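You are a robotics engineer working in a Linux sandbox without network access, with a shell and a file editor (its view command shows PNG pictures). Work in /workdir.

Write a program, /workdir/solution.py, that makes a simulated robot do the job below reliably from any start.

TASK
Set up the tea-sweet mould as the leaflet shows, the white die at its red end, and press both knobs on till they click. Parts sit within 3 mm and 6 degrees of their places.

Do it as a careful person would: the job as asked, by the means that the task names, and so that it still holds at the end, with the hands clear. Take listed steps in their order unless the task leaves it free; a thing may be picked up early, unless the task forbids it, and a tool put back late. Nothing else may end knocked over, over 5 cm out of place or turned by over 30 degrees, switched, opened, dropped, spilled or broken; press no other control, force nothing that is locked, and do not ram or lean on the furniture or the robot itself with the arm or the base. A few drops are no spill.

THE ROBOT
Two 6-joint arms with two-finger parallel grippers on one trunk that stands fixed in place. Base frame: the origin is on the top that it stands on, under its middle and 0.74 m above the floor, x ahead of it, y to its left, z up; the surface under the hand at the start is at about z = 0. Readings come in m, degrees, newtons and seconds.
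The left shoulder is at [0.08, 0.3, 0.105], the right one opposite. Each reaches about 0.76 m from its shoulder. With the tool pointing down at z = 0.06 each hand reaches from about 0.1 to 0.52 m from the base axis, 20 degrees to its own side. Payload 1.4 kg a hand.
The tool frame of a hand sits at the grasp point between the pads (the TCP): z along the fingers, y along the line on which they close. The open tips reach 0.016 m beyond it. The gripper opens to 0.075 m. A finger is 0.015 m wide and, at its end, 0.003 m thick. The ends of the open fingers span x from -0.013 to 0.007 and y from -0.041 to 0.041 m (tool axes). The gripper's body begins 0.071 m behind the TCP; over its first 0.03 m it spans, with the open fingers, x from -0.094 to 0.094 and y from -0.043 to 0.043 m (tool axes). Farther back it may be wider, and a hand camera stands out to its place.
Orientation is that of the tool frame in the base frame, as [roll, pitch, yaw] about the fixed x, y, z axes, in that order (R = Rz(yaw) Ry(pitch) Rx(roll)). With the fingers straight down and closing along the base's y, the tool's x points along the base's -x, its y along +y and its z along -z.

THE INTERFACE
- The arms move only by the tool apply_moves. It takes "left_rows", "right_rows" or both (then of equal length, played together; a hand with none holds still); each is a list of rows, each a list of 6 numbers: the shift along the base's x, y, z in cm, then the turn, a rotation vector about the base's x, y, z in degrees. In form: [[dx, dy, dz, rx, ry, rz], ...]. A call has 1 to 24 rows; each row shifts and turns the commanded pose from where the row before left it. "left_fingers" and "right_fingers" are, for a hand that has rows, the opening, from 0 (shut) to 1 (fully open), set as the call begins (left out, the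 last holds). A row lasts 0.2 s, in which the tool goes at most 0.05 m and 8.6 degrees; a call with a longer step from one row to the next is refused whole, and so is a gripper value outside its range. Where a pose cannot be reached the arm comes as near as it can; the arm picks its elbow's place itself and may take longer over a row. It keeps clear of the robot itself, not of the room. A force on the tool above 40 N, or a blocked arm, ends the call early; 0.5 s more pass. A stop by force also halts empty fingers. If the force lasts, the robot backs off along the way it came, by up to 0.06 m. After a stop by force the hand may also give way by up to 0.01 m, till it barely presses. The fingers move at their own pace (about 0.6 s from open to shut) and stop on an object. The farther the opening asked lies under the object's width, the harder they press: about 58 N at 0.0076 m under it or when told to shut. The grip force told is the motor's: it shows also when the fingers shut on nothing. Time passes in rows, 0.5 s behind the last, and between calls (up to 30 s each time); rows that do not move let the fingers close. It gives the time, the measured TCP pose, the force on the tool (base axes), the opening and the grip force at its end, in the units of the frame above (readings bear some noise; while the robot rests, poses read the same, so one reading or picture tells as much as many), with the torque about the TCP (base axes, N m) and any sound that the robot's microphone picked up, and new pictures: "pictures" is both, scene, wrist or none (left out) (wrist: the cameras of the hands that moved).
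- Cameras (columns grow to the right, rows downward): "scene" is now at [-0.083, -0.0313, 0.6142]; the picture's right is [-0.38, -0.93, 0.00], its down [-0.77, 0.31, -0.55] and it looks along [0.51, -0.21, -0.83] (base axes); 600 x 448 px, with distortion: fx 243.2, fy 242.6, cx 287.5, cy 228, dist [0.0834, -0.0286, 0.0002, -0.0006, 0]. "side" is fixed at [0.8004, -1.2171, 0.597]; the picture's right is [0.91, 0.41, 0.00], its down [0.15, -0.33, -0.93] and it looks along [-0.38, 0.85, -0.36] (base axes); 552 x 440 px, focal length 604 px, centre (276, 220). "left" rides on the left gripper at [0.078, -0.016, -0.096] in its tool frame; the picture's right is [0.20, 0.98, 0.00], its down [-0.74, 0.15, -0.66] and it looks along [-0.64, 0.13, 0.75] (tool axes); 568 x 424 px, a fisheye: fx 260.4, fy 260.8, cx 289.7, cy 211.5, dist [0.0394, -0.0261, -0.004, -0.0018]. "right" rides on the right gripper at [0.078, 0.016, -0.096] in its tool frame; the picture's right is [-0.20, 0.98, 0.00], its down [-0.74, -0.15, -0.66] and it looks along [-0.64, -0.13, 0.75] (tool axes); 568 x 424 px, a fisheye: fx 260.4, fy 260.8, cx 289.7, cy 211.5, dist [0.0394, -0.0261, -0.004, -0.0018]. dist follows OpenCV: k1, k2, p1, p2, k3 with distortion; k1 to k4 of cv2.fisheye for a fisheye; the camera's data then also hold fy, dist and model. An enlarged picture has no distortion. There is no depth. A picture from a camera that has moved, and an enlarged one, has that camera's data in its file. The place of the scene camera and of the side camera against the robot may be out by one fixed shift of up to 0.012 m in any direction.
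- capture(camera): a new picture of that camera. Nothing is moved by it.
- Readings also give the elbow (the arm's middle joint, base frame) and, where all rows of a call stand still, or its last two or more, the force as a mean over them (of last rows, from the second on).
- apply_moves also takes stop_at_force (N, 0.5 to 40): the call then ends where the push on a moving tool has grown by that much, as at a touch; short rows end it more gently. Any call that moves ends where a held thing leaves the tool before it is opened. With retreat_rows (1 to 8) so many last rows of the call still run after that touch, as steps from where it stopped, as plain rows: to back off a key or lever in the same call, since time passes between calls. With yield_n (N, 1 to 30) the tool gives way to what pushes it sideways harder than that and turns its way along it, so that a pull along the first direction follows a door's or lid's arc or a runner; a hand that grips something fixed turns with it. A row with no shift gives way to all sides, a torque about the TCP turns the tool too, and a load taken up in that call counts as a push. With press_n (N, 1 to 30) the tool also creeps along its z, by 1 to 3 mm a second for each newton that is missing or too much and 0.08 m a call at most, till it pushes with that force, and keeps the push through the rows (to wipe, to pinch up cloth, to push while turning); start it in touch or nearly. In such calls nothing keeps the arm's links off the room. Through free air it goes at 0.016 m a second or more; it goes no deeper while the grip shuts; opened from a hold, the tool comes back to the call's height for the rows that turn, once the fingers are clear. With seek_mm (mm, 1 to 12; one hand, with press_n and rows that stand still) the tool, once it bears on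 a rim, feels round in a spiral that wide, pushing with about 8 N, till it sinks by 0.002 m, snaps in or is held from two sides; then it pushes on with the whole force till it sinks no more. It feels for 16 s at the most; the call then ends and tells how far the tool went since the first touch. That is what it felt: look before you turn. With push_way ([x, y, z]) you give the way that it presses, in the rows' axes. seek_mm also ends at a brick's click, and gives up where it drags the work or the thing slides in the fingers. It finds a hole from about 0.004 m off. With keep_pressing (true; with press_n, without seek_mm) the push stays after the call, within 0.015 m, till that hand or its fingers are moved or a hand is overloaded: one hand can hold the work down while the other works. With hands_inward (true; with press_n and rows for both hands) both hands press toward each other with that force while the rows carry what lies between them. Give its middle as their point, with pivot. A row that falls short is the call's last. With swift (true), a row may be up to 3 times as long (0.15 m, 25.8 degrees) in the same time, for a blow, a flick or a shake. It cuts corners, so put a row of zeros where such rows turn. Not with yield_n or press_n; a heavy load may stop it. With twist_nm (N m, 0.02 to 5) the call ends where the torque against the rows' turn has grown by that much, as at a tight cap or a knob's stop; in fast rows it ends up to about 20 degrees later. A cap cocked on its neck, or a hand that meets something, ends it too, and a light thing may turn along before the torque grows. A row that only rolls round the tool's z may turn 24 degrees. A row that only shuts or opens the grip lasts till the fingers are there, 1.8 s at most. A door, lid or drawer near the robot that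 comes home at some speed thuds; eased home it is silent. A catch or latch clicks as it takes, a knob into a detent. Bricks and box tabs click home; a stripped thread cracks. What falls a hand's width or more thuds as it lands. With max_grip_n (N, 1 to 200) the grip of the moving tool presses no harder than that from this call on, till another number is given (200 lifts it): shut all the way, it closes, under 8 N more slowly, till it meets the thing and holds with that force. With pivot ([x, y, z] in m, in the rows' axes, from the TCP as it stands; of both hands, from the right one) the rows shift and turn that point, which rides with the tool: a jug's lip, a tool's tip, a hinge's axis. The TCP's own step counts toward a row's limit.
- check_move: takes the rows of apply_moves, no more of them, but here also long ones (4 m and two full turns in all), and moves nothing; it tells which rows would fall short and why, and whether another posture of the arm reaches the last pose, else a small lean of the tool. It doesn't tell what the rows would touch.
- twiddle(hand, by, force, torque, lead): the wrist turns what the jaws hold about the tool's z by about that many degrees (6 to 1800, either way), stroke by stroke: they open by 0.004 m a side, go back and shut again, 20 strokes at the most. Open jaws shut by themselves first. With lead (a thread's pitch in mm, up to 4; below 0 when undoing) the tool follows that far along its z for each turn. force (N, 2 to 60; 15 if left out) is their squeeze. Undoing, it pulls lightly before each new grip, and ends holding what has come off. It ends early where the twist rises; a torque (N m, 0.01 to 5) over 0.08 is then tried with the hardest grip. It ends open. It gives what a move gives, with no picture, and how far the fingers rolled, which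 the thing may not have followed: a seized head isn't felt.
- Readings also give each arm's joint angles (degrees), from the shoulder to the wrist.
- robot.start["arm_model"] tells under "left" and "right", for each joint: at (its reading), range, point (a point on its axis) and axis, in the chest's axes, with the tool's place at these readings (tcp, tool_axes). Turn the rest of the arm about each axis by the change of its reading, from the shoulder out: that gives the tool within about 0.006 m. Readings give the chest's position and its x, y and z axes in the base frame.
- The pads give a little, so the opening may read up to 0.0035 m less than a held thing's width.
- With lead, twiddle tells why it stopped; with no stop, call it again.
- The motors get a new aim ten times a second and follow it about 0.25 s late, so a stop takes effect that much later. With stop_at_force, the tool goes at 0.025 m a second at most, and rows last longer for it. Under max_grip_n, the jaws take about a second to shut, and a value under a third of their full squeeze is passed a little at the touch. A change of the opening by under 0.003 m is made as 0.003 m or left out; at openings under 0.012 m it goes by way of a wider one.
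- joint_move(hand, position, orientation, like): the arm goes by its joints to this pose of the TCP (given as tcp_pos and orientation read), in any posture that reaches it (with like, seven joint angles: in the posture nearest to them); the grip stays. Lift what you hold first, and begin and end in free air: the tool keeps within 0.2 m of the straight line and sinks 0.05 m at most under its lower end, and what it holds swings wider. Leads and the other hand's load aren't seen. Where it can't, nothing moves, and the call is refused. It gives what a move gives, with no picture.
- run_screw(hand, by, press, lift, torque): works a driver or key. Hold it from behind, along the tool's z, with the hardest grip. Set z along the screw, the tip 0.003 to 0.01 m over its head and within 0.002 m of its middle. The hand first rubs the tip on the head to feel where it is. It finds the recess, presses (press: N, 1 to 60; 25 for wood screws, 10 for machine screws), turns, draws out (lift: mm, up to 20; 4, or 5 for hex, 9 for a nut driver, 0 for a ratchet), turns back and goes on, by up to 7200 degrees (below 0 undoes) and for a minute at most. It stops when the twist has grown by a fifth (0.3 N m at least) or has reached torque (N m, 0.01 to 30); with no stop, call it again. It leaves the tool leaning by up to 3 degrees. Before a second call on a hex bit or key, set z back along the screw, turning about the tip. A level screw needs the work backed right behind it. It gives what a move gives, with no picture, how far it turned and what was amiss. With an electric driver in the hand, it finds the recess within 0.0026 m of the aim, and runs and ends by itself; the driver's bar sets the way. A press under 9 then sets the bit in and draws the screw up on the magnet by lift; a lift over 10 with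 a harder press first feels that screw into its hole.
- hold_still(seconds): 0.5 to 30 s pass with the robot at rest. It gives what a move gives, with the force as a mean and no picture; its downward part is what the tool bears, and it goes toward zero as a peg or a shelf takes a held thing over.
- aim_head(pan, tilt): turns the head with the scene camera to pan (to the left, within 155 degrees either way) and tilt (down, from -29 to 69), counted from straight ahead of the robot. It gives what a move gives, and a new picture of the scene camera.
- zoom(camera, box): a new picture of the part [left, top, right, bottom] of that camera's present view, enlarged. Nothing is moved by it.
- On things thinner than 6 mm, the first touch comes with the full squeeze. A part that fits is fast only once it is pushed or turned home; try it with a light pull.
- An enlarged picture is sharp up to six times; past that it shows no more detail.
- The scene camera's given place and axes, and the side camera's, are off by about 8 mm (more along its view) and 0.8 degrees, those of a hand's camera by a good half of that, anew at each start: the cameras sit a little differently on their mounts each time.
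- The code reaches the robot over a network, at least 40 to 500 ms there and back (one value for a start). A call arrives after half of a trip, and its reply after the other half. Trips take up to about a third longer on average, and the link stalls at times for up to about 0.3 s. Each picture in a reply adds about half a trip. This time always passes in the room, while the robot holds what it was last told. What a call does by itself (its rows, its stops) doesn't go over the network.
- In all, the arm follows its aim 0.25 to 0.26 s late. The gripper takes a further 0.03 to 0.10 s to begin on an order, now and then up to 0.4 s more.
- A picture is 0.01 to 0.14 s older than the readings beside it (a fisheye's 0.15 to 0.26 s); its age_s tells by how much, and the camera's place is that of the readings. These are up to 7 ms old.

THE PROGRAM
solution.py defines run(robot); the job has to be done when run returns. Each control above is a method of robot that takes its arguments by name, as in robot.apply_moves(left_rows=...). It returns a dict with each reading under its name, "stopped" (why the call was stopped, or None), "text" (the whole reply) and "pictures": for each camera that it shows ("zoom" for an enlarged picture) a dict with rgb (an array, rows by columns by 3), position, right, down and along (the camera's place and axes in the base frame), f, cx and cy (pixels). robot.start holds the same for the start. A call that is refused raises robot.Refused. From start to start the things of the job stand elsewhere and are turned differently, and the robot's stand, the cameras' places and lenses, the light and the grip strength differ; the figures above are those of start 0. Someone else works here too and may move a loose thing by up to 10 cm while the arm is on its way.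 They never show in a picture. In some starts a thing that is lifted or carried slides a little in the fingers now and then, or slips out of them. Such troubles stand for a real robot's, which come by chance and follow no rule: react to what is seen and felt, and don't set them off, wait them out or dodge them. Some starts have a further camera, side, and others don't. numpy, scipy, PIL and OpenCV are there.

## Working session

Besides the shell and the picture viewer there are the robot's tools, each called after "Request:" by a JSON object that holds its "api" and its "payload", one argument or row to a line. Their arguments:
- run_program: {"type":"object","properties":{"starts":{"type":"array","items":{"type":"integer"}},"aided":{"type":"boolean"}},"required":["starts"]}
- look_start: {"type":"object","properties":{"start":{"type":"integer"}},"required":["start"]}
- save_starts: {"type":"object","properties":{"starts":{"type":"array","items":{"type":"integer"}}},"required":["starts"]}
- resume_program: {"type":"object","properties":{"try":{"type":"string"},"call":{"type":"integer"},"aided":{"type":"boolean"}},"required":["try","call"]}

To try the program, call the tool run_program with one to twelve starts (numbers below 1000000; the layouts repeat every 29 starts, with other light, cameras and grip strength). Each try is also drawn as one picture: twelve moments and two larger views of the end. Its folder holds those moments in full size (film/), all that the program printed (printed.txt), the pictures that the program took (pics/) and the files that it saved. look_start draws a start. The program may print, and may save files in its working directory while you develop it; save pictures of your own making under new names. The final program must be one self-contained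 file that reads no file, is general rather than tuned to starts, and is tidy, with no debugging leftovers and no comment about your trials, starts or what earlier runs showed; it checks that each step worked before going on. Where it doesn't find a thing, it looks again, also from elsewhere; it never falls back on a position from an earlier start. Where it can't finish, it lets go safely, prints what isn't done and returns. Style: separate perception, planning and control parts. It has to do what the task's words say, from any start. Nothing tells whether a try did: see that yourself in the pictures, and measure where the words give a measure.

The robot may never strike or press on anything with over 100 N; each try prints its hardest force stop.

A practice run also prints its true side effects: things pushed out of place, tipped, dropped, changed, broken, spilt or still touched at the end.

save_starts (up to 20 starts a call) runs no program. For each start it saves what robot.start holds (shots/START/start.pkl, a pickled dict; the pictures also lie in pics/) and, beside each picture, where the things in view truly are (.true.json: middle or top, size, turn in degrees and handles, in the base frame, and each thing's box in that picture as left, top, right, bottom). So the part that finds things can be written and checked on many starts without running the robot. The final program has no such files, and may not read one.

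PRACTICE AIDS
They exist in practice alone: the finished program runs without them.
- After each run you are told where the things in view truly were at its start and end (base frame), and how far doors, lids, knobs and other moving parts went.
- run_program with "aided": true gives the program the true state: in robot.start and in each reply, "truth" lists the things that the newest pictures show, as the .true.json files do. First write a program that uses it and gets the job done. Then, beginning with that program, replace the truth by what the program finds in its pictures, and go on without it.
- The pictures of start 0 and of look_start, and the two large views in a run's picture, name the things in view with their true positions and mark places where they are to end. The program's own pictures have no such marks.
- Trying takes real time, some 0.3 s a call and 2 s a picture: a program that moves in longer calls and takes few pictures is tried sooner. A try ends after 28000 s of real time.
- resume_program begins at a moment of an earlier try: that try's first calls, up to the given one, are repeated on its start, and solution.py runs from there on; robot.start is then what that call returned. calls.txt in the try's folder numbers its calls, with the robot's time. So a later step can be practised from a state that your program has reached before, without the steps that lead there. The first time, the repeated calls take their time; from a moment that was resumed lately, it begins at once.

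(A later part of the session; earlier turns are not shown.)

```bash
cd /workdir; cat src/f_planner.py
```

```text
# =====================================================================================================
# Planning
# =====================================================================================================

TRAVEL_HEIGHT = 0.105       # of the lowest point of the hand and its load
ARM_FOOT = Cylinder((45, 0), (45, 130))
ARM_PLATE = Box((60, 200, 90))
JAWS = np.vstack([Hand(45 * MM).on_side(Hand.FINGER_SKIN[::2], side) for side in (-1, 1)] + [skin(Hand.PALM, 16 * MM)])


def elbow_room(model, q):
    """What is left of the room that the robot keeps between a hand and the foot and upper arm of its own arm."""
    if q[2] < 115 * DEG:
        return np.inf
    arm = model.kinematics
    T = shifted(arm.forward(q), -arm.foot)
    out = unit(apply(T, arm.wrist_in_tool) * (1, 1, 0))
    upper = out * np.sin(q[1]) + UP * np.cos(q[1])
    camera = apply(T @ model.given_mount, (0, 0, -16 * MM)) - out * arm.shoulder.imag - UP * arm.shoulder.real
    points = apply(T, JAWS)
    return min(min(ARM_FOOT.distance(points).min(), ARM_PLATE.distance(points).min()) - 18 * MM,
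               np.linalg.norm(camera - upper * max(camera @ upper, 0)) - 62 * MM)


def hand_attitude(heading, tilt=0.0, lean=0.0):
    """The hand points down and its camera looks towards `heading`; `tilt` lifts the fingers that way."""
    return rot(UP * heading) @ rot(X * lean) @ rot(Y * (np.pi - tilt))


@dataclass(eq=False)
class Grip:
    """A way to hold a part. The holds are the tool's poses in the part's frame."""
    cost: float
    hold: np.ndarray
    carried: np.ndarray         # the hold to reckon with, once the part is lifted
    askew: float = 0.0          # how much wider than the part the fingers may stay
    rest: np.ndarray = None     # how a toppled part comes to rest when it is set down

    @property
    def rights(self):
        return upright(self.rest)


def upright_grip(kind, tip_height, place, tilt, lean=0, skew=0):
    """A grip given in mm and degrees. The fingers turn the part square, and roll it by anything up to their own lean."""
    R, pivot = hand_attitude(skew * DEG, tilt * DEG, lean * DEG), pose(p=X * place * MM)
    height = tip_height * MM - kind.depth(np.eye(3)) - (Hand.TIP[:, ::2] @ R[2, ::2]).min()
    hold = pivot @ pose(R, UP * height - Hand.PAD * R[:, 2] * (1, 1, 0))
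    carried = pivot @ pose(rot(-X * lean * DEG / 2) @ rot(-UP * skew * DEG)) @ inv(pivot) @ hold
    cost = (tilt / 25) ** 2 + (place / 40) ** 2 + (lean / 15) ** 2 + (skew / 20) ** 2
    return Grip(cost, hold, carried, abs(lean) * 0.35 * MM)


@cache
def square_grips(kind):
    if kind is STICK:
        tip_height, places, tilts = 9.5, (19, 27, -32, -45), (0, 10, 20, 30, 38, 45, -15, -30)
    elif kind is BOARD:
        tip_height, places, tilts = 5, (0,), (0, 10, 20, -10)
    else:
        tip_height, places, tilts = 5.5 if kind is KNOB else 17, (0,), (0, 10, 20, 30, 38, 45, -12, -25, -35, -45)
    return [upright_grip(kind, tip_height, place, tilt) for place, tilt in itertools.product(places, tilts)]


@cache
def far_grips(kind):
    """The crooked ways to take a stick by its end when it is otherwise out of reach."""
    ways = itertools.product((-48, -38, 48), (-30, -15, 0, 15, 30, 38, 44), (-33, -24, -13, 0, 13, 24, 33), (-28, -14, 0, 14, 28))
    return [upright_grip(kind, 9.5, *way) for way in ways if any(way[2:])] if kind is STICK else []


@cache
def end_grips():
    """The ways to take a stick by the end that stands out from under the board."""
    return [upright_grip(STICK, 9.5, place, tilt) for place in (47, 51) for tilt in (0, 10, 20, -12)]


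def turning_grip(kind, cost, axis, start, turn, pad, tilt, heading=0):
    """A grip on a part that has toppled by `start` degrees about a level axis, to turn it by `turn` degrees.

    A low hand cannot make a whole quarter turn, so the part is set down on an edge and falls the rest of the way.
    """
    R, end = hand_attitude(heading * DEG, tilt * DEG), round((start + turn) / 90) * 90
    before, on_edge, after = (pose(rot(axis * angle * DEG)) for angle in (start, start + turn, end))
    hold = inv(before) @ pose(R, np.array(pad) * MM - Hand.PAD * R[:, 2])
    carried = inv(after) @ shifted(on_edge, UP * (kind.depth(on_edge) - kind.depth(after))) @ hold
    askew = np.ptp(kind.solid.vertices @ hold[:3, 1]) - kind.width + MM * (kind is STICK)
    return Grip(cost, hold, carried, askew, (np.eye(3), ON_SIDE, ON_HEAD)[abs(end) // 90])


@cache
def lying_grips(kind):
    """The ways to take a part that lies on its side."""
    if kind is STICK:
        return [turning_grip(kind, (tilt / 25) ** 2 + 3 * (place == 0), X, side * 90, 0, (place, 0, 2 + tilt / 12), tilt)
                for side, place, tilt in itertools.product((-1, 1), (0, 38, -44), (0, 15, 30, 42))]
    near_top = (-0.35 * kind.solid.half[1] / MM, 0, 0)
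    return ([turning_grip(kind, (44 - tilt) / 7, Y, -90, tilt + 39, near_top, tilt) for tilt in (44, 37)]
            + [turning_grip(kind, (tilt / 25 - 0.6) ** 2 + (heading != 0) * 2, Y, start, 0, (0, 0, 0), tilt, heading)
               for start, heading, tilt in itertools.product((-90, 90), (0, -25, 25, 90), (-44, -30, -15, 0, 15, 30, 42))])


@cache
def inverted_grips(kind):
    """The ways to take a die or knob that stands on its head: to lay it down, or only to move it."""
    return ([turning_grip(kind, (44 - tilt) / 7, Y, -180, tilt + 30, (0, 0, 0), tilt) for tilt in (44, 37)]
            + [turning_grip(kind, 5 + (tilt / 25) ** 2, Y, -180, 0, (0, 0, 3), tilt) for tilt in (-30, -15, 0, 20)])


def tool_poses(kind, T, hold):
    """The tool's poses for this hold on a part at T. A round part is gripped across its level diameter."""
    poses = [T @ turn @ hold for turn in kind.turns]
    return [P for P in poses if P[2, 2] < 0 and not (kind.round and abs(P[2, 1]) > 0.13)]


def backed_off(tool):
    return tool @ pose(p=(0, 0, -0.07))


def wide_opening(kind):
    return min(kind.width + 22 * MM, MAX_OPENING)


def loose_opening(kind):
    return kind.width + 7 * MM


@dataclass
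class Transfer:
    cost: float
    arm: object
    grip: Grip
    pick: np.ndarray            # the tool's pose at the part
    spot: np.ndarray = None     # where the part is set down for another grip; None if it goes to its seat


@dataclass
class Stroke:
    """A way to draw a part over the table under a fingertip."""
    cost: float
    arm: object
    touch: np.ndarray           # the tool's pose at the part
    tip: np.ndarray             # the point that touches, in the tool's frame
    shift: np.ndarray


def cheapest(plans):
    return min((plan for plan in plans if plan and plan.cost < np.inf), key=lambda plan: plan.cost, default=None)


class Planner:
    def __init__(self, world, arms):
        self.world, self.arms = world, arms
        self.failures = []
        self.caution = 1.0      # the share of the usual room that is kept around things

    @contextmanager
    def trying(self, T):
        """Notes the tool pose if something goes wrong with it, so that other ways are preferred from then on."""
        try:
            yield
        except Mishap:
            self.failures.append(T)
            raise

    # ----- clearance and reach -----

    def obstacles(self, but=None):
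        """Solids with their poses and the room that their uncertain places call for."""
        world = self.world
        found = [(MOULD.solid, world.mould, 0.0)] + [(PEG.solid, world.mould @ flat_pose(at * MM, 0), 0.0) for at in PEGS]
        found += [(part.kind.solid, part.T, 2 * MM * (part.seat is None)) for part in world.parts
                  if part.T is not None and part is not but]
        found += [(LEAFLET.solid, world.leaflet, 8 * MM), (MAST.solid, world.mast, 3 * MM), (MAST.POLE, world.mast, 6 * MM)]
        found = [(solid, T, room * self.caution) for solid, T, room in found]
        return found + [(ARM_FOOT, pose(p=arm.model.foot), 10 * MM) for arm in self.arms]

    @staticmethod
    def clearance(points, obstacles):
        low, high = points.min(0) - 0.05, points.max(0) + 0.05
        least = 0.05
        for solid, T, room in obstacles:
            corners = apply(T, solid.vertices)
            if (corners.max(0) > low).all() and (corners.min(0) < high).all():
                least = min(least, solid.distance(apply(inv(T), points)).min() - room)
        return least

    @staticmethod
    def strain(model, T):
        """Grows as the joints near their limits, and is infinite where the pose cannot be reached."""
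        q = model.joints(T)
        slack = model.kinematics.slack(q)
        if slack.min() < 2.5 * DEG:
            return np.inf
        room = elbow_room(model, q)
        if room < -3 * MM:
            return np.inf
        stretch = max(STEADY_BEND - model.bend(q), 0) / (8 * DEG)
        return 2 * np.exp(-slack / (12 * DEG)).sum() + (q[5] / (150 * DEG)) ** 2 + 3 * np.exp(-room / (6 * MM)) + stretch

    def best_pose(self, arm, options, opening, but, floor=0.0, rise=0.02, nearby=0.0, least=1.5 * MM):
        """The best of these tool poses, which the hand comes down to, and its cost."""
        skin, obstacles = Hand(opening).skin(), self.obstacles(but)
        costs = [max(self.strain(arm.model, shifted(T, UP * z)) for z in (0, rise))
                 + nearby * angle_between(arm.tool, T)
                 + sum(2 * np.exp(-(angle_between(failed, T) / (20 * DEG)) ** 2) for failed in self.failures if gap(failed, T) < 0.03)
                 for T in options]
        best = (np.inf, None)
        for i in np.argsort(costs):
            if costs[i] >= best[0]:
                break
            points = apply(options[i], skin)
            heights, lean = points[:, 2] - floor, abs(options[i][2, 1])     # a leaning hand may brush the floor
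            if heights.min() < (3 - 13 * lean) * MM or heights[-len(Hand.BODY_SKIN):].min() < 10 * MM:
                continue
            room = self.clearance(np.vstack([points + UP * z for z in (0, 0.015, 0.035, 0.06)]), obstacles)
            cost = costs[i] + np.exp(-room / (5 * MM)) * 3
            if room > least and cost < best[0]:
                best = (cost, options[i])
        return best

    # ----- grips -----

    def placing(self, arm, kind, hold, goal, entry=0.0, lenient=False):
        """The cost and the tool pose for bringing a held part to `goal`. If `lenient`, the hand may brush things."""
        floor, least = (-15 * MM, -MM) if lenient else (0.0, 1.5 * MM)
        return self.best_pose(arm, tool_poses(kind, goal, hold), loose_opening(kind), None, floor, entry + 0.02, least=least)

    def picking(self, part, grips, last):
        """The picks that these grips allow, the best first. Those like the `last` one are preferred."""
        floor, picks = min(part.T[2, 3] - part.kind.depth(part.T), 2 * TRAY_FLOOR), []
        for arm, grip in itertools.product(self.arms, grips):
            same = last is not None and arm is last.arm
            options = tool_poses(part.kind, part.T, grip.hold)
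            cost, T = self.best_pose(arm, options, wide_opening(part.kind), part, floor, nearby=1.5 * same)
            if T is not None:
                picks.append(Transfer(grip.cost + cost - 0.6 * (same and grip is last.grip), arm, grip, T))
        return sorted(picks, key=lambda pick: pick.cost)

    def swings_clear(self, part, pick):
        return self.clearance(apply(pick.pick @ inv(pick.grip.carried), part.kind.skin), self.obstacles(part)) > 2 * MM

    def transfer(self, part, step, spots, last=None):
        """The best next move for a part. The hand passes closer to other things if there is no other way."""
        for self.caution in (1.0, 0.0):
            plan = self.delivery(part, step, spots, last) if upright(part.T) else self.righting(part, spots, last)
            if plan:
                break
        self.caution = 1.0
        return plan

    def delivery(self, part, step, spots, last):
        """The best way to bring a part to its seat: in one go, or by way of one of the bare `spots`."""
        kind, goal, start = part.kind, self.world.mould @ step.seat, part.T
        picks = self.picking(part, square_grips(kind), last)
        part.T = None
        plans = [replace(pick, cost=pick.cost + self.placing(pick.arm, kind, pick.grip.hold, goal, step.entry)[0]) for pick in picks]
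        part.T = start
        if all(plan.cost > 5 for plan in plans):
            picks += [pick for pick in self.picking(part, far_grips(kind), last) if self.swings_clear(part, pick)]
            for first in sorted(picks, key=lambda pick: pick.cost)[:3]:
                plan = self.stopover(first, kind, spots, step)
                if plan and gap(plan.spot, start) > 0.05:
                    plans.append(replace(plan, cost=plan.cost + 2))
                    break
        return cheapest(plans)

    def free_spots(self, kind, spots, arms, reach=0.33, turns=(0,), rest=np.eye(3)):
        """Poses of the part on bare table, about this far from these arms, and turned by these degrees from their way."""
        feet = np.array([arm.model.foot for arm in arms])
        awkward = ((np.linalg.norm(spots[:, None] - feet, axis=2) - reach) ** 2).sum(1)
        obstacles, found = self.obstacles(), []
        for spot in spots[np.argsort(awkward)][::7]:
            if len(found) >= 14 * len(turns):
                break
            if all(np.linalg.norm(spot[:2] - T[:2, 3]) > 0.035 for T in found):
                way = yaw_of(self.world.mould) if kind is BOARD else np.arctan2(*(spot - feet[-1])[1::-1])
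                poses = [flat_pose(*spot[:2], kind.depth(rest), way + turn * DEG) @ pose(rest) for turn in turns]
                found += [T for T in poses if self.clearance(apply(T, kind.skin), obstacles) > (0.015 if kind is BOARD else 0.03)]
        return found

    def by_way_of(self, pick, kind, places, onward=lambda T: 0.0):
        """The pick with the best of these places to set the part down; `onward` is the cost of going on from one."""
        costs = [self.placing(pick.arm, kind, pick.grip.carried, T)[0] for T in places]
        return cheapest(replace(pick, cost=pick.cost + cost + onward(T), spot=T) for cost, T in zip(costs, places) if cost < np.inf)

    def stopover(self, pick, kind, spots, step):
        """The pick with a bare place from where the part is best brought to its seat."""
        grips, goal = square_grips(kind), self.world.mould @ step.seat
        taker = min(self.arms, key=lambda arm: min(grip.cost + self.placing(arm, kind, grip.hold, goal, step.entry)[0] for grip in grips))
        return self.by_way_of(pick, kind, self.free_spots(kind, spots, (pick.arm, taker)),
                              lambda T: self.placing(taker, kind, grips[0].hold, T)[0])

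    def righting(self, part, spots, last):
        """The best way to stand a toppled part up, or else to bring it a step nearer to that."""
        kind = part.kind
        picks = self.picking(part, lying_grips(kind) if lying(part.T) else inverted_grips(kind), last)
        if kind is STICK:       # it is passed to the other hand
            return cheapest(picks)

        def plan(pick):
            if pick.grip.rights:
                return self.by_way_of(pick, kind, self.free_spots(kind, spots, [pick.arm], 0.22))
            rest = pick.grip.rest
            following = (lying_grips(kind) if lying(rest) else inverted_grips(kind))[0].hold
            places = self.free_spots(kind, spots, [pick.arm], 0.28, (-90, -45, -135, 0, 180) if lying(rest) else (0,), rest)
            return self.by_way_of(pick, kind, places, lambda T: min(self.placing(arm, kind, following, T)[0] for arm in self.arms))

        return (cheapest(map(plan, [pick for pick in picks if pick.grip.rights][:3]))
                or cheapest(map(plan, [pick for pick in picks if not pick.grip.rights][:3])))

    def meeting(self, giver):
        """Where a stick that is held on its side is best passed on: the giver's tool pose, and the other hand's pick.

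        The stick points ahead, between the arms, and each hand leans halfway to its own side.
        """
        taker, hand, found = self.arms[giver is self.arms[0]], Hand(wide_opening(STICK)).skin(), []
        for ahead, flip in itertools.product((0.25, 0.31, 0.37), (0, np.pi)):
            stick = pose(rot(X * (np.sign(giver.model.foot[1]) * np.pi / 4 + flip)), (ahead, 0, 0.18))
            for giving in tool_poses(STICK, stick, giver.load.hold):
                effort, near = self.best_pose(giver, [giving], giver.opening, None)[0], KDTree(apply(giving, hand))
                for grip, rest in itertools.product(square_grips(STICK), (np.eye(3), ON_HEAD)):
                    for T in tool_poses(STICK, stick @ pose(rest), grip.hold) if grip.cost < 1.5 else ():
                        room = near.query(apply(T, hand))[0].min()
                        cost = effort + self.best_pose(taker, [T], wide_opening(STICK), None)[0] + 20 * np.exp(-room / (12 * MM))
                        found.append((giving, Transfer(cost, taker, grip, T)))
        best = min(found, key=lambda option: option[1].cost)
        if best[1].cost > 12:
            raise Mishap("the hands have no room to pass the stick on")
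        return best

    def strokes(self, stick, bare):
        """The ways in which a nearly level hand can draw a stick that is out of reach nearer, to a `bare` place."""
        tips = np.vstack([Hand(MAX_OPENING).on_side(Hand.TIP[2:4], side) for side in (-1, 1)])
        for arm, end, pitch, roll in itertools.product(self.arms, (-1, 1), (66, 70, 73, 76), (-85, 85)):
            foot, point = arm.model.foot, apply(stick.T, X * end * 0.038) + UP * stick.kind.depth(stick.T)
            out = unit((point - foot) * (1, 1, 0))
            shifts = (bare - point) * (1, 1, 0)
            misses = abs(np.linalg.norm(bare - foot, axis=1) - 0.63) + 0.5 * np.linalg.norm(shifts, axis=1)
            shift = shifts[np.argmin(misses)]
            R = hand_attitude(np.arctan2(out[1], out[0]), pitch * DEG) @ rot(UP * roll * DEG)
            tip = tips[np.argsort(tips @ R[2])[:2]].mean(0)
            touch = pose(R, point + out * 6 * MM - R @ tip)
            if shift @ out < -0.03 and misses.min() < 0.12:
                costs = [self.best_pose(arm, [shifted(touch, shift * share)], MAX_OPENING, stick)[0] for share in (0, 0.5, 1)]
                yield Stroke(max(costs) + pitch / 20, arm, touch, tip, shift)

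    def lay_by(self, arm, spots):
        """A bare place where the arm can set down what it holds."""
        kind, hold = arm.load.part.kind, arm.load.hold
        places = [T for rest in kind.rests for T in self.free_spots(kind, spots, [arm], 0.3, (0, 90), rest)]
        return min(places, key=lambda T: self.placing(arm, kind, hold, T, lenient=True)[0] + 3 * gap(T, arm.tool) + 5 * lying(T))

    # ----- ways -----

    def way_out(self, arm):
        """The level shift after which the hand and its load have room to rise."""
        points = np.vstack([apply(arm.held, arm.load.part.kind.skin), apply(arm.tool, Hand(arm.opening).skin())])
        sweep, obstacles = np.vstack([points + UP * z for z in (0, 0.02, 0.04)]), self.obstacles()
        shifts = [arm.tool[:3, 1] * (1, 1, 0) * across * MM for across in range(-36, 37, 4)]
        return max(shifts, key=lambda shift: min(self.clearance(sweep + shift, obstacles), 14 * MM) - 0.1 * np.linalg.norm(shift))

    def route(self, arm, goal):
        """Joint angles that lead up, over and down to the joint angles `goal`, or as near as the arm is steady."""
        model, skin, obstacles = arm.model, Hand(arm.opening).skin(), self.obstacles()
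        if arm.load:
            skin = np.vstack([skin, apply(inv(arm.load.hold), arm.load.part.kind.skin)])

        def rise(q, height):
            T, bend = model.tool(q), np.clip(model.bend(q), LEAST_BEND, STEADY_BEND)
            lift = height - apply(T, skin)[:, 2].min()
            return [q] + [model.nearest_joints(shifted(T, UP * z), bend) for z in np.linspace(0, lift, max(int(lift / 0.015) + 2, 1))[1:]]

        def drawn_in(q):
            return np.r_[q[0], 5 * DEG, 100 * DEG, 68 * DEG, np.pi / 2, q[5]]

        goal, best = model.nearest_joints(model.tool(goal), STEADY_BEND), (-np.inf, None)
        for height, draw_in in itertools.product((TRAVEL_HEIGHT, TRAVEL_HEIGHT + 0.04), ((), (0,), (1,), (0, 1))):
            up, down = rise(arm.q, height), rise(goal, height)[::-1]
            over = between([up[-1], *(drawn_in((up[-1], down[0])[end]) for end in draw_in), down[0]], 6 * DEG)
            rooms = [min(self.clearance(apply(model.tool(q), skin), obstacles), elbow_room(model, q) + 10 * MM) for q in over]
            spare = min(rooms) - min(rooms[0], rooms[-1], 15 * MM)
            if spare > best[0]:
                best = (spare, up + over + down)
            if spare > -MM:
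                break
        return best[1]

    def viewpoints(self, arm):
        """Joint angles from which the hand's camera sees the mould, the best first, then ever more different ones."""
        model, mould, skin, obstacles = arm.model, self.world.mould, Hand(MAX_OPENING).skin(), self.obstacles()
        marks = apply(mould, line((-190, 0, MOULD_TOP), (190, 0, MOULD_TOP), 20)[0])
        options = []
        for along, turn, (tilt, lean, z) in itertools.product(np.arange(-0.24, 0.2, 0.06), (-75, -40, 0, 40, 75), (
                (0, 0, 0.14), (10, 10, 0.17), (10, -10, 0.15), (25, 0, 0.16), (-12, 0, 0.14))):
            place = apply(mould, (along, 0, z))
            radial = np.arctan2(*(place - model.foot)[1::-1])
            T = pose(rot(UP * radial) @ rot(-Y * tilt * DEG) @ hand_attitude(turn * DEG, 0, lean * DEG), place)
            x, y, depth = apply(inv(T @ model.given_mount), marks).T
            seen = ((np.hypot(x, y) < 1.3 * depth) & (-0.75 * depth < y) & (y < 0.1 * depth) & (depth < 0.3)).sum()
            if seen >= 11 and self.strain(model, T) < 3 and self.clearance(apply(T, skin), obstacles) > 0.035:
                options.append((seen, model.joints(T)))
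        chosen = [max(options, key=lambda option: option[0] - abs(option[1][5]))[1]] if options else []
        while 0 < len(chosen) < min(len(options), 10):
            chosen.append(max(options, key=lambda option: min(
                np.linalg.norm((option[1] - q) * (1.5, 1, 1, 1, 2, 0.6)) for q in chosen))[1])
        return chosen

    def lookouts(self, places):
        """For each of these places on the table that a hand's camera can look down at: the arm and its joint angles."""
        obstacles, skin = self.obstacles(), Hand(MAX_OPENING).skin()
        for place in places:
            options = []
            for arm, heading, tilt in itertools.product(self.arms, np.radians(np.arange(0, 360, 30)), (0, 25 * DEG)):
                ahead = rot(UP * heading) @ X * (0.02 + 0.3 * tilt)
                T = pose(hand_attitude(heading, tilt), place - ahead + UP * 0.135)
                options.append((self.strain(arm.model, T) + 3 * tilt, arm, T))
            for strain, arm, T in sorted(options, key=lambda option: option[0]):
                if strain < 5 and self.clearance(apply(T, skin), obstacles) > 0.015:
                    yield arm, arm.model.joints(T)
                    break

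    @staticmethod
    def parking(arm):
        foot = arm.model.foot
        side = np.sign(foot[1])
        return arm.model.joints(pose(hand_attitude(side * 70 * DEG), foot + (0.09, side * 0.25, 0.15)))


def between(postures, step):
    """The postures, with more between them so that no joint moves farther than `step` at a time."""
    path = [postures[0]]
    for a, b in zip(postures, postures[1:]):
        path += list(np.linspace(a, b, int(np.ceil(abs(b - a).max() / step)) + 1)[1:])
    return path
```

```bash
cd /workdir; cat src/g_arm.py; cat dev/dbg.py; cat build.py
```

```text
# =====================================================================================================
# Control
# =====================================================================================================

class Arm:
    """Moves one arm to true poses, and keeps its readings. A move that is stopped raises a Mishap."""

    ROWS = 24
    SHAKE = np.radians((0.8, 1.1, -1.0, 0.8, 0.9, 0.9))
    STIFFNESS = np.array((80, 80, 80, 10, 10, 10))      # N m per radian

    def __init__(self, robot, hand):
        self.robot, self.hand = robot, hand
        self.model = ArmModel(robot.start, hand)
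        self.take(robot.start)
        self.command = self.model.read_pose(robot.start)
        self.adrift = True          # the robot's aim may differ from `command`
        self.bias = np.zeros(6)     # what the joints sag
        self.load = None
        self.snapped = False        # whether the load was heard to snap on, and not to pop off since

    def take(self, reply):
        self.reply = reply
        self.q = self.model.kinematics.inverse(self.model.read_pose(reply))
        self.opening = reply[self.hand + "_gripper_width"]

    @property
    def tool(self):
        return self.model.tool(self.q)

    @property
    def held(self):
        return self.tool @ inv(self.load.hold)

    def grips(self, kind, askew=12 * MM):
        return -4.2 * MM < self.opening - kind.width < 1.8 * MM + askew and self.reply[self.hand + "_gripper_force"] > 10

    def accept(self, reply):
        self.take(reply)
        heard = str(reply.get("heard"))
        self.snapped = heard.rfind("snap") > heard.rfind("pop") or self.snapped and "pop" not in heard
        dbg_reply(self, reply) #DBG
        self.adrift |= "out of reach" in reply["text"]
        if reply["stopped"]:
            self.command, self.adrift = self.model.read_pose(reply), True
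            raise Mishap(f"the {self.hand} arm was stopped: {reply['stopped']}")

    def call(self, rows, **options):
        self.accept(self.robot.apply_moves(**{self.hand + "_rows": np.asarray(rows, float).tolist()}, **options))

    def swing(self, q):
        """Lets the robot find its own way to a posture, in free air."""
        T = self.model.kinematics.forward(q)
        try:
            reply = self.robot.joint_move(hand=self.hand, position=T[:3, 3].tolist(), orientation=to_euler(T).tolist(),
                                          like=np.degrees(np.insert(q, 2, 0)).tolist())
        except self.robot.Refused as refusal:
            raise Mishap(f"the {self.hand} arm cannot get there: {refusal}") from refusal
        self.command, self.adrift = T, False
        self.accept(reply)

    def play(self, postures):
        """Commands one posture per row; a step that is too long for a row gets several."""
        poses, rows = [self.command, *map(self.model.kinematics.forward, postures)], []
        for A, B in zip(poses, poses[1:]):
            shift, turn = (B - A)[:3, 3] * 100, np.degrees(rotvec(B @ inv(A)))
            count = int(max(np.linalg.norm(shift) / 4.5, np.linalg.norm(turn) / 8)) + 1
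            rows += [np.r_[shift, turn] / count] * count
        self.command = poses[-1]
        for i in range(0, len(rows), self.ROWS):
            self.call(rows[i:i + self.ROWS])

    def follow(self, path, pace=0.028):
        """Goes along a path of postures, at most `pace` metres a row. It slows down at the end, as the arm would swing on."""
        path = np.array(between([self.model.kinematics.inverse(self.command), *(q + self.bias for q in path)], 3 * DEG))
        poses = [self.model.kinematics.forward(q) for q in path]
        lengths = [max(gap(a, b), angle_between(a, b) * 0.25, 1e-9) for a, b in zip(poses, poses[1:])]
        run = np.r_[0, np.cumsum(lengths)]
        speeds = np.r_[0.5, np.ones(max(int(np.ceil(run[-1] / pace - 1.9)), 0)), 0.7, 0.45, 0.2, 0.05]
        marks = np.cumsum(speeds) / speeds.sum() * run[-1]
        self.play([*np.stack([np.interp(marks, run, joint) for joint in path.T], -1), path[-1], path[-1]])

    def straight(self, T, pace=0.012):
        """Goes to a true tool pose in a straight line."""
        start = self.tool
        turn, shift = rotvec(T @ inv(start)), T[:3, 3] - start[:3, 3]
        shares = np.linspace(0, 1, int(np.linalg.norm(shift) / 0.01) + 2)[1:]
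        self.follow([self.model.nearest_joints(pose(rot(turn * s) @ start[:3, :3], start[:3, 3] + shift * s))
                     for s in shares], pace)

    def plumb(self, T, height, step=1.3 * MM, linger=4, shake=(0.8, 0.5)):
        """Goes along the vertical through the tool pose T to this height above it, and gives the height reached.

        The joints are shaken a little on the way, which frees them from their friction.
        """
        start = self.tool[2, 3] - T[2, 3]
        heights = np.r_[np.linspace(start, height, int(abs(height - start) / step) + 2)[1:], [height] * linger]
        postures = [self.model.nearest_joints(shifted(T, UP * z)) + self.bias for z in heights]
        sizes = np.linspace(*shake, len(heights)) * (-1) ** np.arange(len(heights))
        self.play([q + self.SHAKE * size for q, size in zip(postures, sizes)] + postures[-1:] * 2)
        return self.tool[2, 3] - T[2, 3]

    def settle(self, T, tolerance, tries=2):
        """Comes to rest within `tolerance` of a true tool pose in free air, from above."""
        if self.adrift:
            self.swing(self.model.kinematics.inverse(self.command))
        goal, over = self.model.nearest_joints(T), shifted(T, UP * max(self.tool[2, 3] - T[2, 3], 0))
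        if not alike(self.tool, over, 8 * MM, 3 * DEG):
            self.straight(over)
        for _ in range(tries):
            self.plumb(T, 0.0, 5 * MM, 15, (1.0, 0.2))
            dbg("settle", [], [], (self.tool[:3, 3] - T[:3, 3]) * 1000, np.degrees(self.q - goal), np.degrees(self.bias)) #DBG
            if not alike(self.tool, self.model.tool(goal), 12 * MM, 3 * DEG):
                self.bias, self.adrift = np.zeros(6), True
                raise Mishap(f"something holds the {self.hand} hand back")
            self.bias = np.clip(self.bias + 0.4 * (goal - self.q), -1.5 * DEG, 1.5 * DEG)
            if gap(self.tool, T) < tolerance:
                break

    def relax(self):
        """Stops pushing on whatever the hand touches."""
        self.play([self.q + self.bias] * 2)

    def grip(self, opening):
        self.call(np.zeros((4, 6)), **{self.hand + "_fingers": float(np.clip(opening / MAX_OPENING, 0, 1))})

    def pushing(self, q, point, force):
        """The aim past the posture q with which the soft joints push this point of the tool down with this force."""
        heights = np.array([apply(self.model.tool(q + step), point)[2] for step in np.vstack([np.zeros(6), np.eye(6) * 1e-4])])
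        return q + self.bias + (heights[0] - heights[1:]) / 1e-4 * force / self.STIFFNESS

    def press(self, point, force):
        """Pushes straight down at this point for a moment."""
        q, point = self.q, apply(inv(self.tool), point)
        shares = np.r_[np.linspace(0, 1, 9)[1:], np.ones(5), np.linspace(1, 0, 6)[1:], 0, 0]
        self.play([self.pushing(q, point, force * share) for share in shares[:13]]) #DBG
        dbg("press", [], [], force, self.reply[self.hand + "_contact_force"], self.reply.get("heard"), untwist(inv(self.model.tool(q)) @ self.tool) * S6); shares = shares[13:] #DBG
        self.play([self.pushing(q, point, force * share) for share in shares])

    def stroke(self, T, point, shift, force):
        """Goes by this shift from the tool pose T, while it pushes this point of the tool down."""
        ramp, way = np.linspace(0, force, 7), np.linspace(0, 1, int(np.linalg.norm(shift) / (5 * MM)) + 2)
        stages = [(0, push) for push in ramp] + [(share, force) for share in way] + [(1, push) for push in ramp[::-1]]
        for part in (stages[:8], stages[8:18], stages[18:-7]): #DBG
            self.play([self.pushing(self.model.nearest_joints(shifted(T, shift * share)), point, push) for share, push in part]) #DBG
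            self.robot.capture(camera=self.hand); dbg("stroke", [], [], apply(self.tool, point) * 1000, apply(T, point) * 1000, self.reply[self.hand + "_contact_force"], [t["centre"] for t in self.reply.get("truth", []) if "stick" in t["name"]]) #DBG
        stages = stages[-7:] #DBG
        self.play([self.pushing(self.model.nearest_joints(shifted(T, shift * share)), point, push) for share, push in stages])
"""Development hooks: log, overlays, record and replay."""
import sys,os,pickle,time,json,glob,numpy as np,cv2
np.set_printoptions(linewidth=220,suppress=True,precision=2,legacy='1.25')
S6=np.array([1e3]*3+[180/np.pi]*3)
STATE={'n':0,'t':0,'k':0,'out':'dbg','pe':None,'save':True}
class Rec:
    def __init__(s,robot):
        s._r=robot; s.Refused=robot.Refused; s.start=robot.start; dbg_start(s); s.f=open('log.pkl','wb'); s._put('start',{},s.start)
    def _put(s,n,k,r):
        r=dict(r); r['pictures']={c:{a:b for a,b in P.items() if a!='rgb'} for c,P in r.get('pictures',{}).items()}
        pickle.dump((n,k,r),s.f); s.f.flush()
    def __getattr__(s,n):
        f=getattr(s._r,n)
        def g(**k):
            STATE['n']+=1
            try: r=f(**k)
            except s.Refused as e:
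                s._put(n,k,{'refused':str(e)}); print('REFUSED',n,e); raise
            STATE['t']=r.get('t',STATE['t']); s._put(n,k,r); return r
        return g
def read_log(run):
    f=open(f'/workdir/runs/{run}/log.pkl','rb'); L=[]; files=[p for p in sorted(glob.glob(f'/workdir/runs/{run}/pics/*.png'),key=lambda p:int(os.path.basename(p).split('_')[0])) if '/000_' not in p]
    while True:
        try: L.append(pickle.load(f))
        except EOFError: return L
        for c,P in L[-1][2]['pictures'].items(): P['file']=(files.pop(0) if files else None) if len(L)>1 else f'/workdir/runs/{run}/pics/000_{c}.png'
def with_rgb(run,i,r):
    r=dict(r); r['pictures']={c:dict(P,rgb=cv2.imread(P['file'])[...,::-1].copy()) for c,P in r.get('pictures',{}).items()}; return r
class End(BaseException): pass
class Replay:
    class Refused(Exception): pass
    def __init__(s,run): s.run=run; s.L=read_log(run); s.i=0; s.start=with_rgb(run,0,s.L[0][2]); STATE['n']=0; STATE['k']=0
    def __getattr__(s,n):
        def g(**k):
            j=s.i+1
            while j<len(s.L) and s.L[j][0]=='apply_moves' and n!='apply_moves': j+=1
            if j>=len(s.L): raise End()
            if n=='apply_moves' and s.L[j][0]!=n: return s.last
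            if s.L[j][0]!=n: print('diverged',n,s.L[j][0]); raise End()
            s.i=STATE['n']=j; r=s.L[j][2]
            if 'refused' in r: raise s.Refused(r['refused'])
            if 't' in r: s.last=r
            return with_rgb(s.run,j,r)
        return g
def dbg_wrap(robot): return robot if isinstance(robot,Replay) else Rec(robot)
def dbg(tag,views,items,*args,unhide=False):
    print(f"[{STATE['n']} {STATE['t']:.0f}s] {tag}:",*[round(a,2) if isinstance(a,float) else a for a in args],flush=True,file=out())
    if not views or not STATE['save']: return
    pe=sys._getframe(1).f_globals['project_edges']; ims=[]
    for v in views:
        im=np.clip(v.image-4,0,255); im=np.where((v.hidden>0)[...,None],im*.85+[18,0,18],im).astype(np.uint8); h=v.hidden
        if unhide: v.hidden=v.blind
        for shape,T in items:
            for q in pe(v,T,shape)[1]: cv2.circle(im,tuple((q*8).round().astype(int).tolist()),5,(0,255,255),-1,cv2.LINE_AA,3)
        v.hidden=h; ims.append(im)
    H=max(i.shape[0] for i in ims); ims=[np.pad(i,((0,H-i.shape[0]),(0,600-i.shape[1]),(0,0))) for i in ims]
    im=np.hstack(ims) if len(ims)<6 else np.vstack([np.hstack(ims[:3]),np.hstack(ims[3:6])])
    os.makedirs(STATE['out'],exist_ok=True); cv2.imwrite(f"{STATE['out']}/{STATE['n']:03d}_{tag.replace(' ','_')}.jpg",im[...,::-1],[1,92])

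def out():
    if STATE['out']!='dbg': return sys.stdout
    if 'f' not in STATE: STATE['f']=open('dbg.txt','w')
    return STATE['f']
SKIP=("left_","right_","chest","head","t:","right joints","left joints")
def dbg_reply(arm,reply):
    extra=[l for l in reply['text'].splitlines() if not l.startswith(SKIP)]
    if extra or reply['stopped']: dbg('reply',[],[],reply['stopped'],extra,[k for k in reply if not k.startswith(SKIP+('text','pictures','stopped')) and k!='t'])
def dbg_trace(e):
    import traceback
    dbg('MISHAP',[],[],repr(e))
    if type(e).__name__!='Mishap': traceback.print_exc(file=out()); print('BUG',repr(e))
def dbg_checkpoint(job,left):
    w,e=job.world,job.eyes
    st=dict(left=len(left),mould=w.mould,leaflet=w.leaflet,parts=[(p.T,p.seat) for p in w.parts],eyes={k:v for k,v in e.__dict__.items() if k not in('robot','world','decoys')},active=job.active and job.active.hand,
      arms=[dict(model={k:v for k,v in a.model.__dict__.items() if k!='kinematics'},kin=a.model.kinematics.__dict__,rest={k:v for k,v in a.__dict__.items() if k in('command','adrift','bias')}) for a in job.arms])
    dbg('checkpoint',[],[],len(left))
    if STATE['out']=='dbg': os.makedirs('state',exist_ok=True); pickle.dump(st,open(f"state/{STATE['n']}.pkl",'wb'))
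def dbg_resume(job,left):
    if job.robot.start['t']<1: return False
    run,n=open('/workdir/dev/resume.txt').read().split(); st=pickle.load(open(f'/workdir/runs/{run}/state/{n}.pkl','rb')); w=job.world
    STATE['n']=int(n); del left[:len(left)-st['left']]; w.mould,w.leaflet=st['mould'],st['leaflet']; job.eyes.__dict__.update(st['eyes'])
    for p,(T,seat) in zip(w.parts,st['parts']): p.T,p.seat=T,seat
    for a,d in zip(job.arms,st['arms']):
        a.model.__dict__.update(d['model']); a.model.kinematics.__dict__.update(d['kin']); a.__dict__.update(d['rest'])
        if a.hand==st['active']: job.active=a
    return True
def dbg_start(robot):
    """A resumed program's start lacks the arm model: fill it in from the earlier try."""
    if robot.start.get('t',1)<1: return
    run,n=open('/workdir/dev/resume.txt').read().split(); L=read_log(run); first=L[0][2]
    base=int(open(f'/workdir/runs/{run}/base.txt').read()) if os.path.exists(f'/workdir/runs/{run}/base.txt') else 0
    last=[r for _,_,r in L[:int(n)-base+1] if 'right_tcp_pos' in r][-1]
    robot.start={**first,**last,'pictures':first['pictures'],'arm_model':first['arm_model']}; open('base.txt','w').write(n)
def dbg_final(robot):
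    if 'truth' not in robot.start: return
    T={(t['name'],*t['centre']):t for t in robot.capture(camera='scene')['truth']}.values()
    b=[t for t in T if 'mould base' in t['name']][0]; a=np.radians(b['yaw']); R=np.array([[np.cos(a),np.sin(a),0],[-np.sin(a),np.cos(a),0],[0,0,1]])
    seats={'stick':[(-135,33),(135,33)],'six-hole':[(0,54)],'knob':[(-160,77.5),(160,77.5)],**{c:[(x,36)] for c,x in zip("white yellow green pink blue black".split(),range(-105,106,42))}}; out_=[]
    for k,S in seats.items():
        for t in T:
            if k in t['name'] and ('die' in t['name'] or k in('stick','six-hole') or 'wooden knob' in t['name']):
                p=R@(np.array(t['centre'])-(*b['centre'][:2],0))*1000; out_.append(f"{k} {min(np.linalg.norm(p-(x,0,z)) for x,z in S):.1f}"+(f" tilt {t['tilt']}" if t['tilt']>3 else ''))
    print('TRUTH',', '.join(out_))
DROPPED=set()
def dbg_drop(job,plan,part):
    f='/workdir/dev/drop.txt'; names=open(f).read().split() if os.path.exists(f) else []
    if part.kind.name.split()[0] not in names or id(part) in DROPPED: return
    DROPPED.add(id(part)); g=sys._getframe(1).f_globals; arm=plan.arm; T=g['shifted'](arm.tool,g['UP']*.075)
    arm.straight(T,.02)
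    if part.kind.round and 'topple' in names:
        H=arm.held; k=len(DROPPED); opts=[g['shifted'](g['pose'](g['rot'](arm.tool[:3,1]*s*.85)@arm.tool[:3,:3],arm.tool[:3,3]),-g['UP']*.01*(k%3)) for s in (-1,1)]
        arm.straight(min(opts,key=lambda P:job.planner.strain(arm.model,P)),.02)
    if part.kind.name=='stick':
        H=arm.held; opts=[g['shifted'](H@g['pose'](g['rot'](g['X']*s*1.15))@arm.load.hold,-g['UP']*.04) for s in (-1,1)]
        arm.straight(min(opts,key=lambda P:job.planner.strain(arm.model,P)),.02)
    arm.grip(.075); arm.grip(.075); raise g['Mishap']('practice drop')
def dbg_enough(left):
    f='/workdir/dev/stop.txt'; t=open(f).read().strip() if os.path.exists(f) else ''
    return bool(t) and len(left)<=int(t)
def dbg_peek(job,arm,tag,name='stick'):
    """With dev/peek.txt: pictures and truth of a part at this moment."""
    if not os.path.exists('/workdir/dev/peek.txt'): return
    g=sys._getframe(1).f_globals; r=job.robot.capture(camera=arm.hand); v=job.eyes.picture('scene')
    p=g['apply'](arm.tool,[(x,y,z) for x in(-.06,.06) for y in(-.06,.06) for z in(-.06,.06)]); z=job.eyes.enlarged('scene',v,p)
    t=[t for t in r.get('truth',[]) if name in t['name']]; t=sorted(t,key=lambda t:np.linalg.norm(np.array(t['centre'])-arm.tool[:3,3]))[:1]
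    globals()['project_edges']=g['project_edges']
    dbg('peek '+tag,[job.eyes.hand_view(arm),z],[],[(np.array(a['centre'])*1000,a.get('tilt'),a.get('yaw')) for a in t],'tool',arm.tool[:3,3]*1000,arm.tool[:3,2],arm.tool[:3,1],arm.opening*1000,arm.reply[arm.hand+'_contact_force'])
    if tag=='end' and open('/workdir/dev/peek.txt').read().strip()=='once': os._exit(0)
import sys,glob
final=len(sys.argv)>1 and sys.argv[1]=='final'
src='\n\n'.join(open(f).read().strip('\n')+'\n' for f in sorted(glob.glob('/workdir/src/*.py')))
src=''.join(l.replace(' #FINAL','') for l in src.splitlines(True) if ('#DBG' if final else '#FINAL') not in l)
if not final: src="import sys; sys.path.insert(0,'/workdir/dev')\nfrom dbg import *\n"+src
open('/workdir/solution.py','w').write(src); compile(src,'solution.py','exec'); print(len(src.splitlines()),'lines')
```

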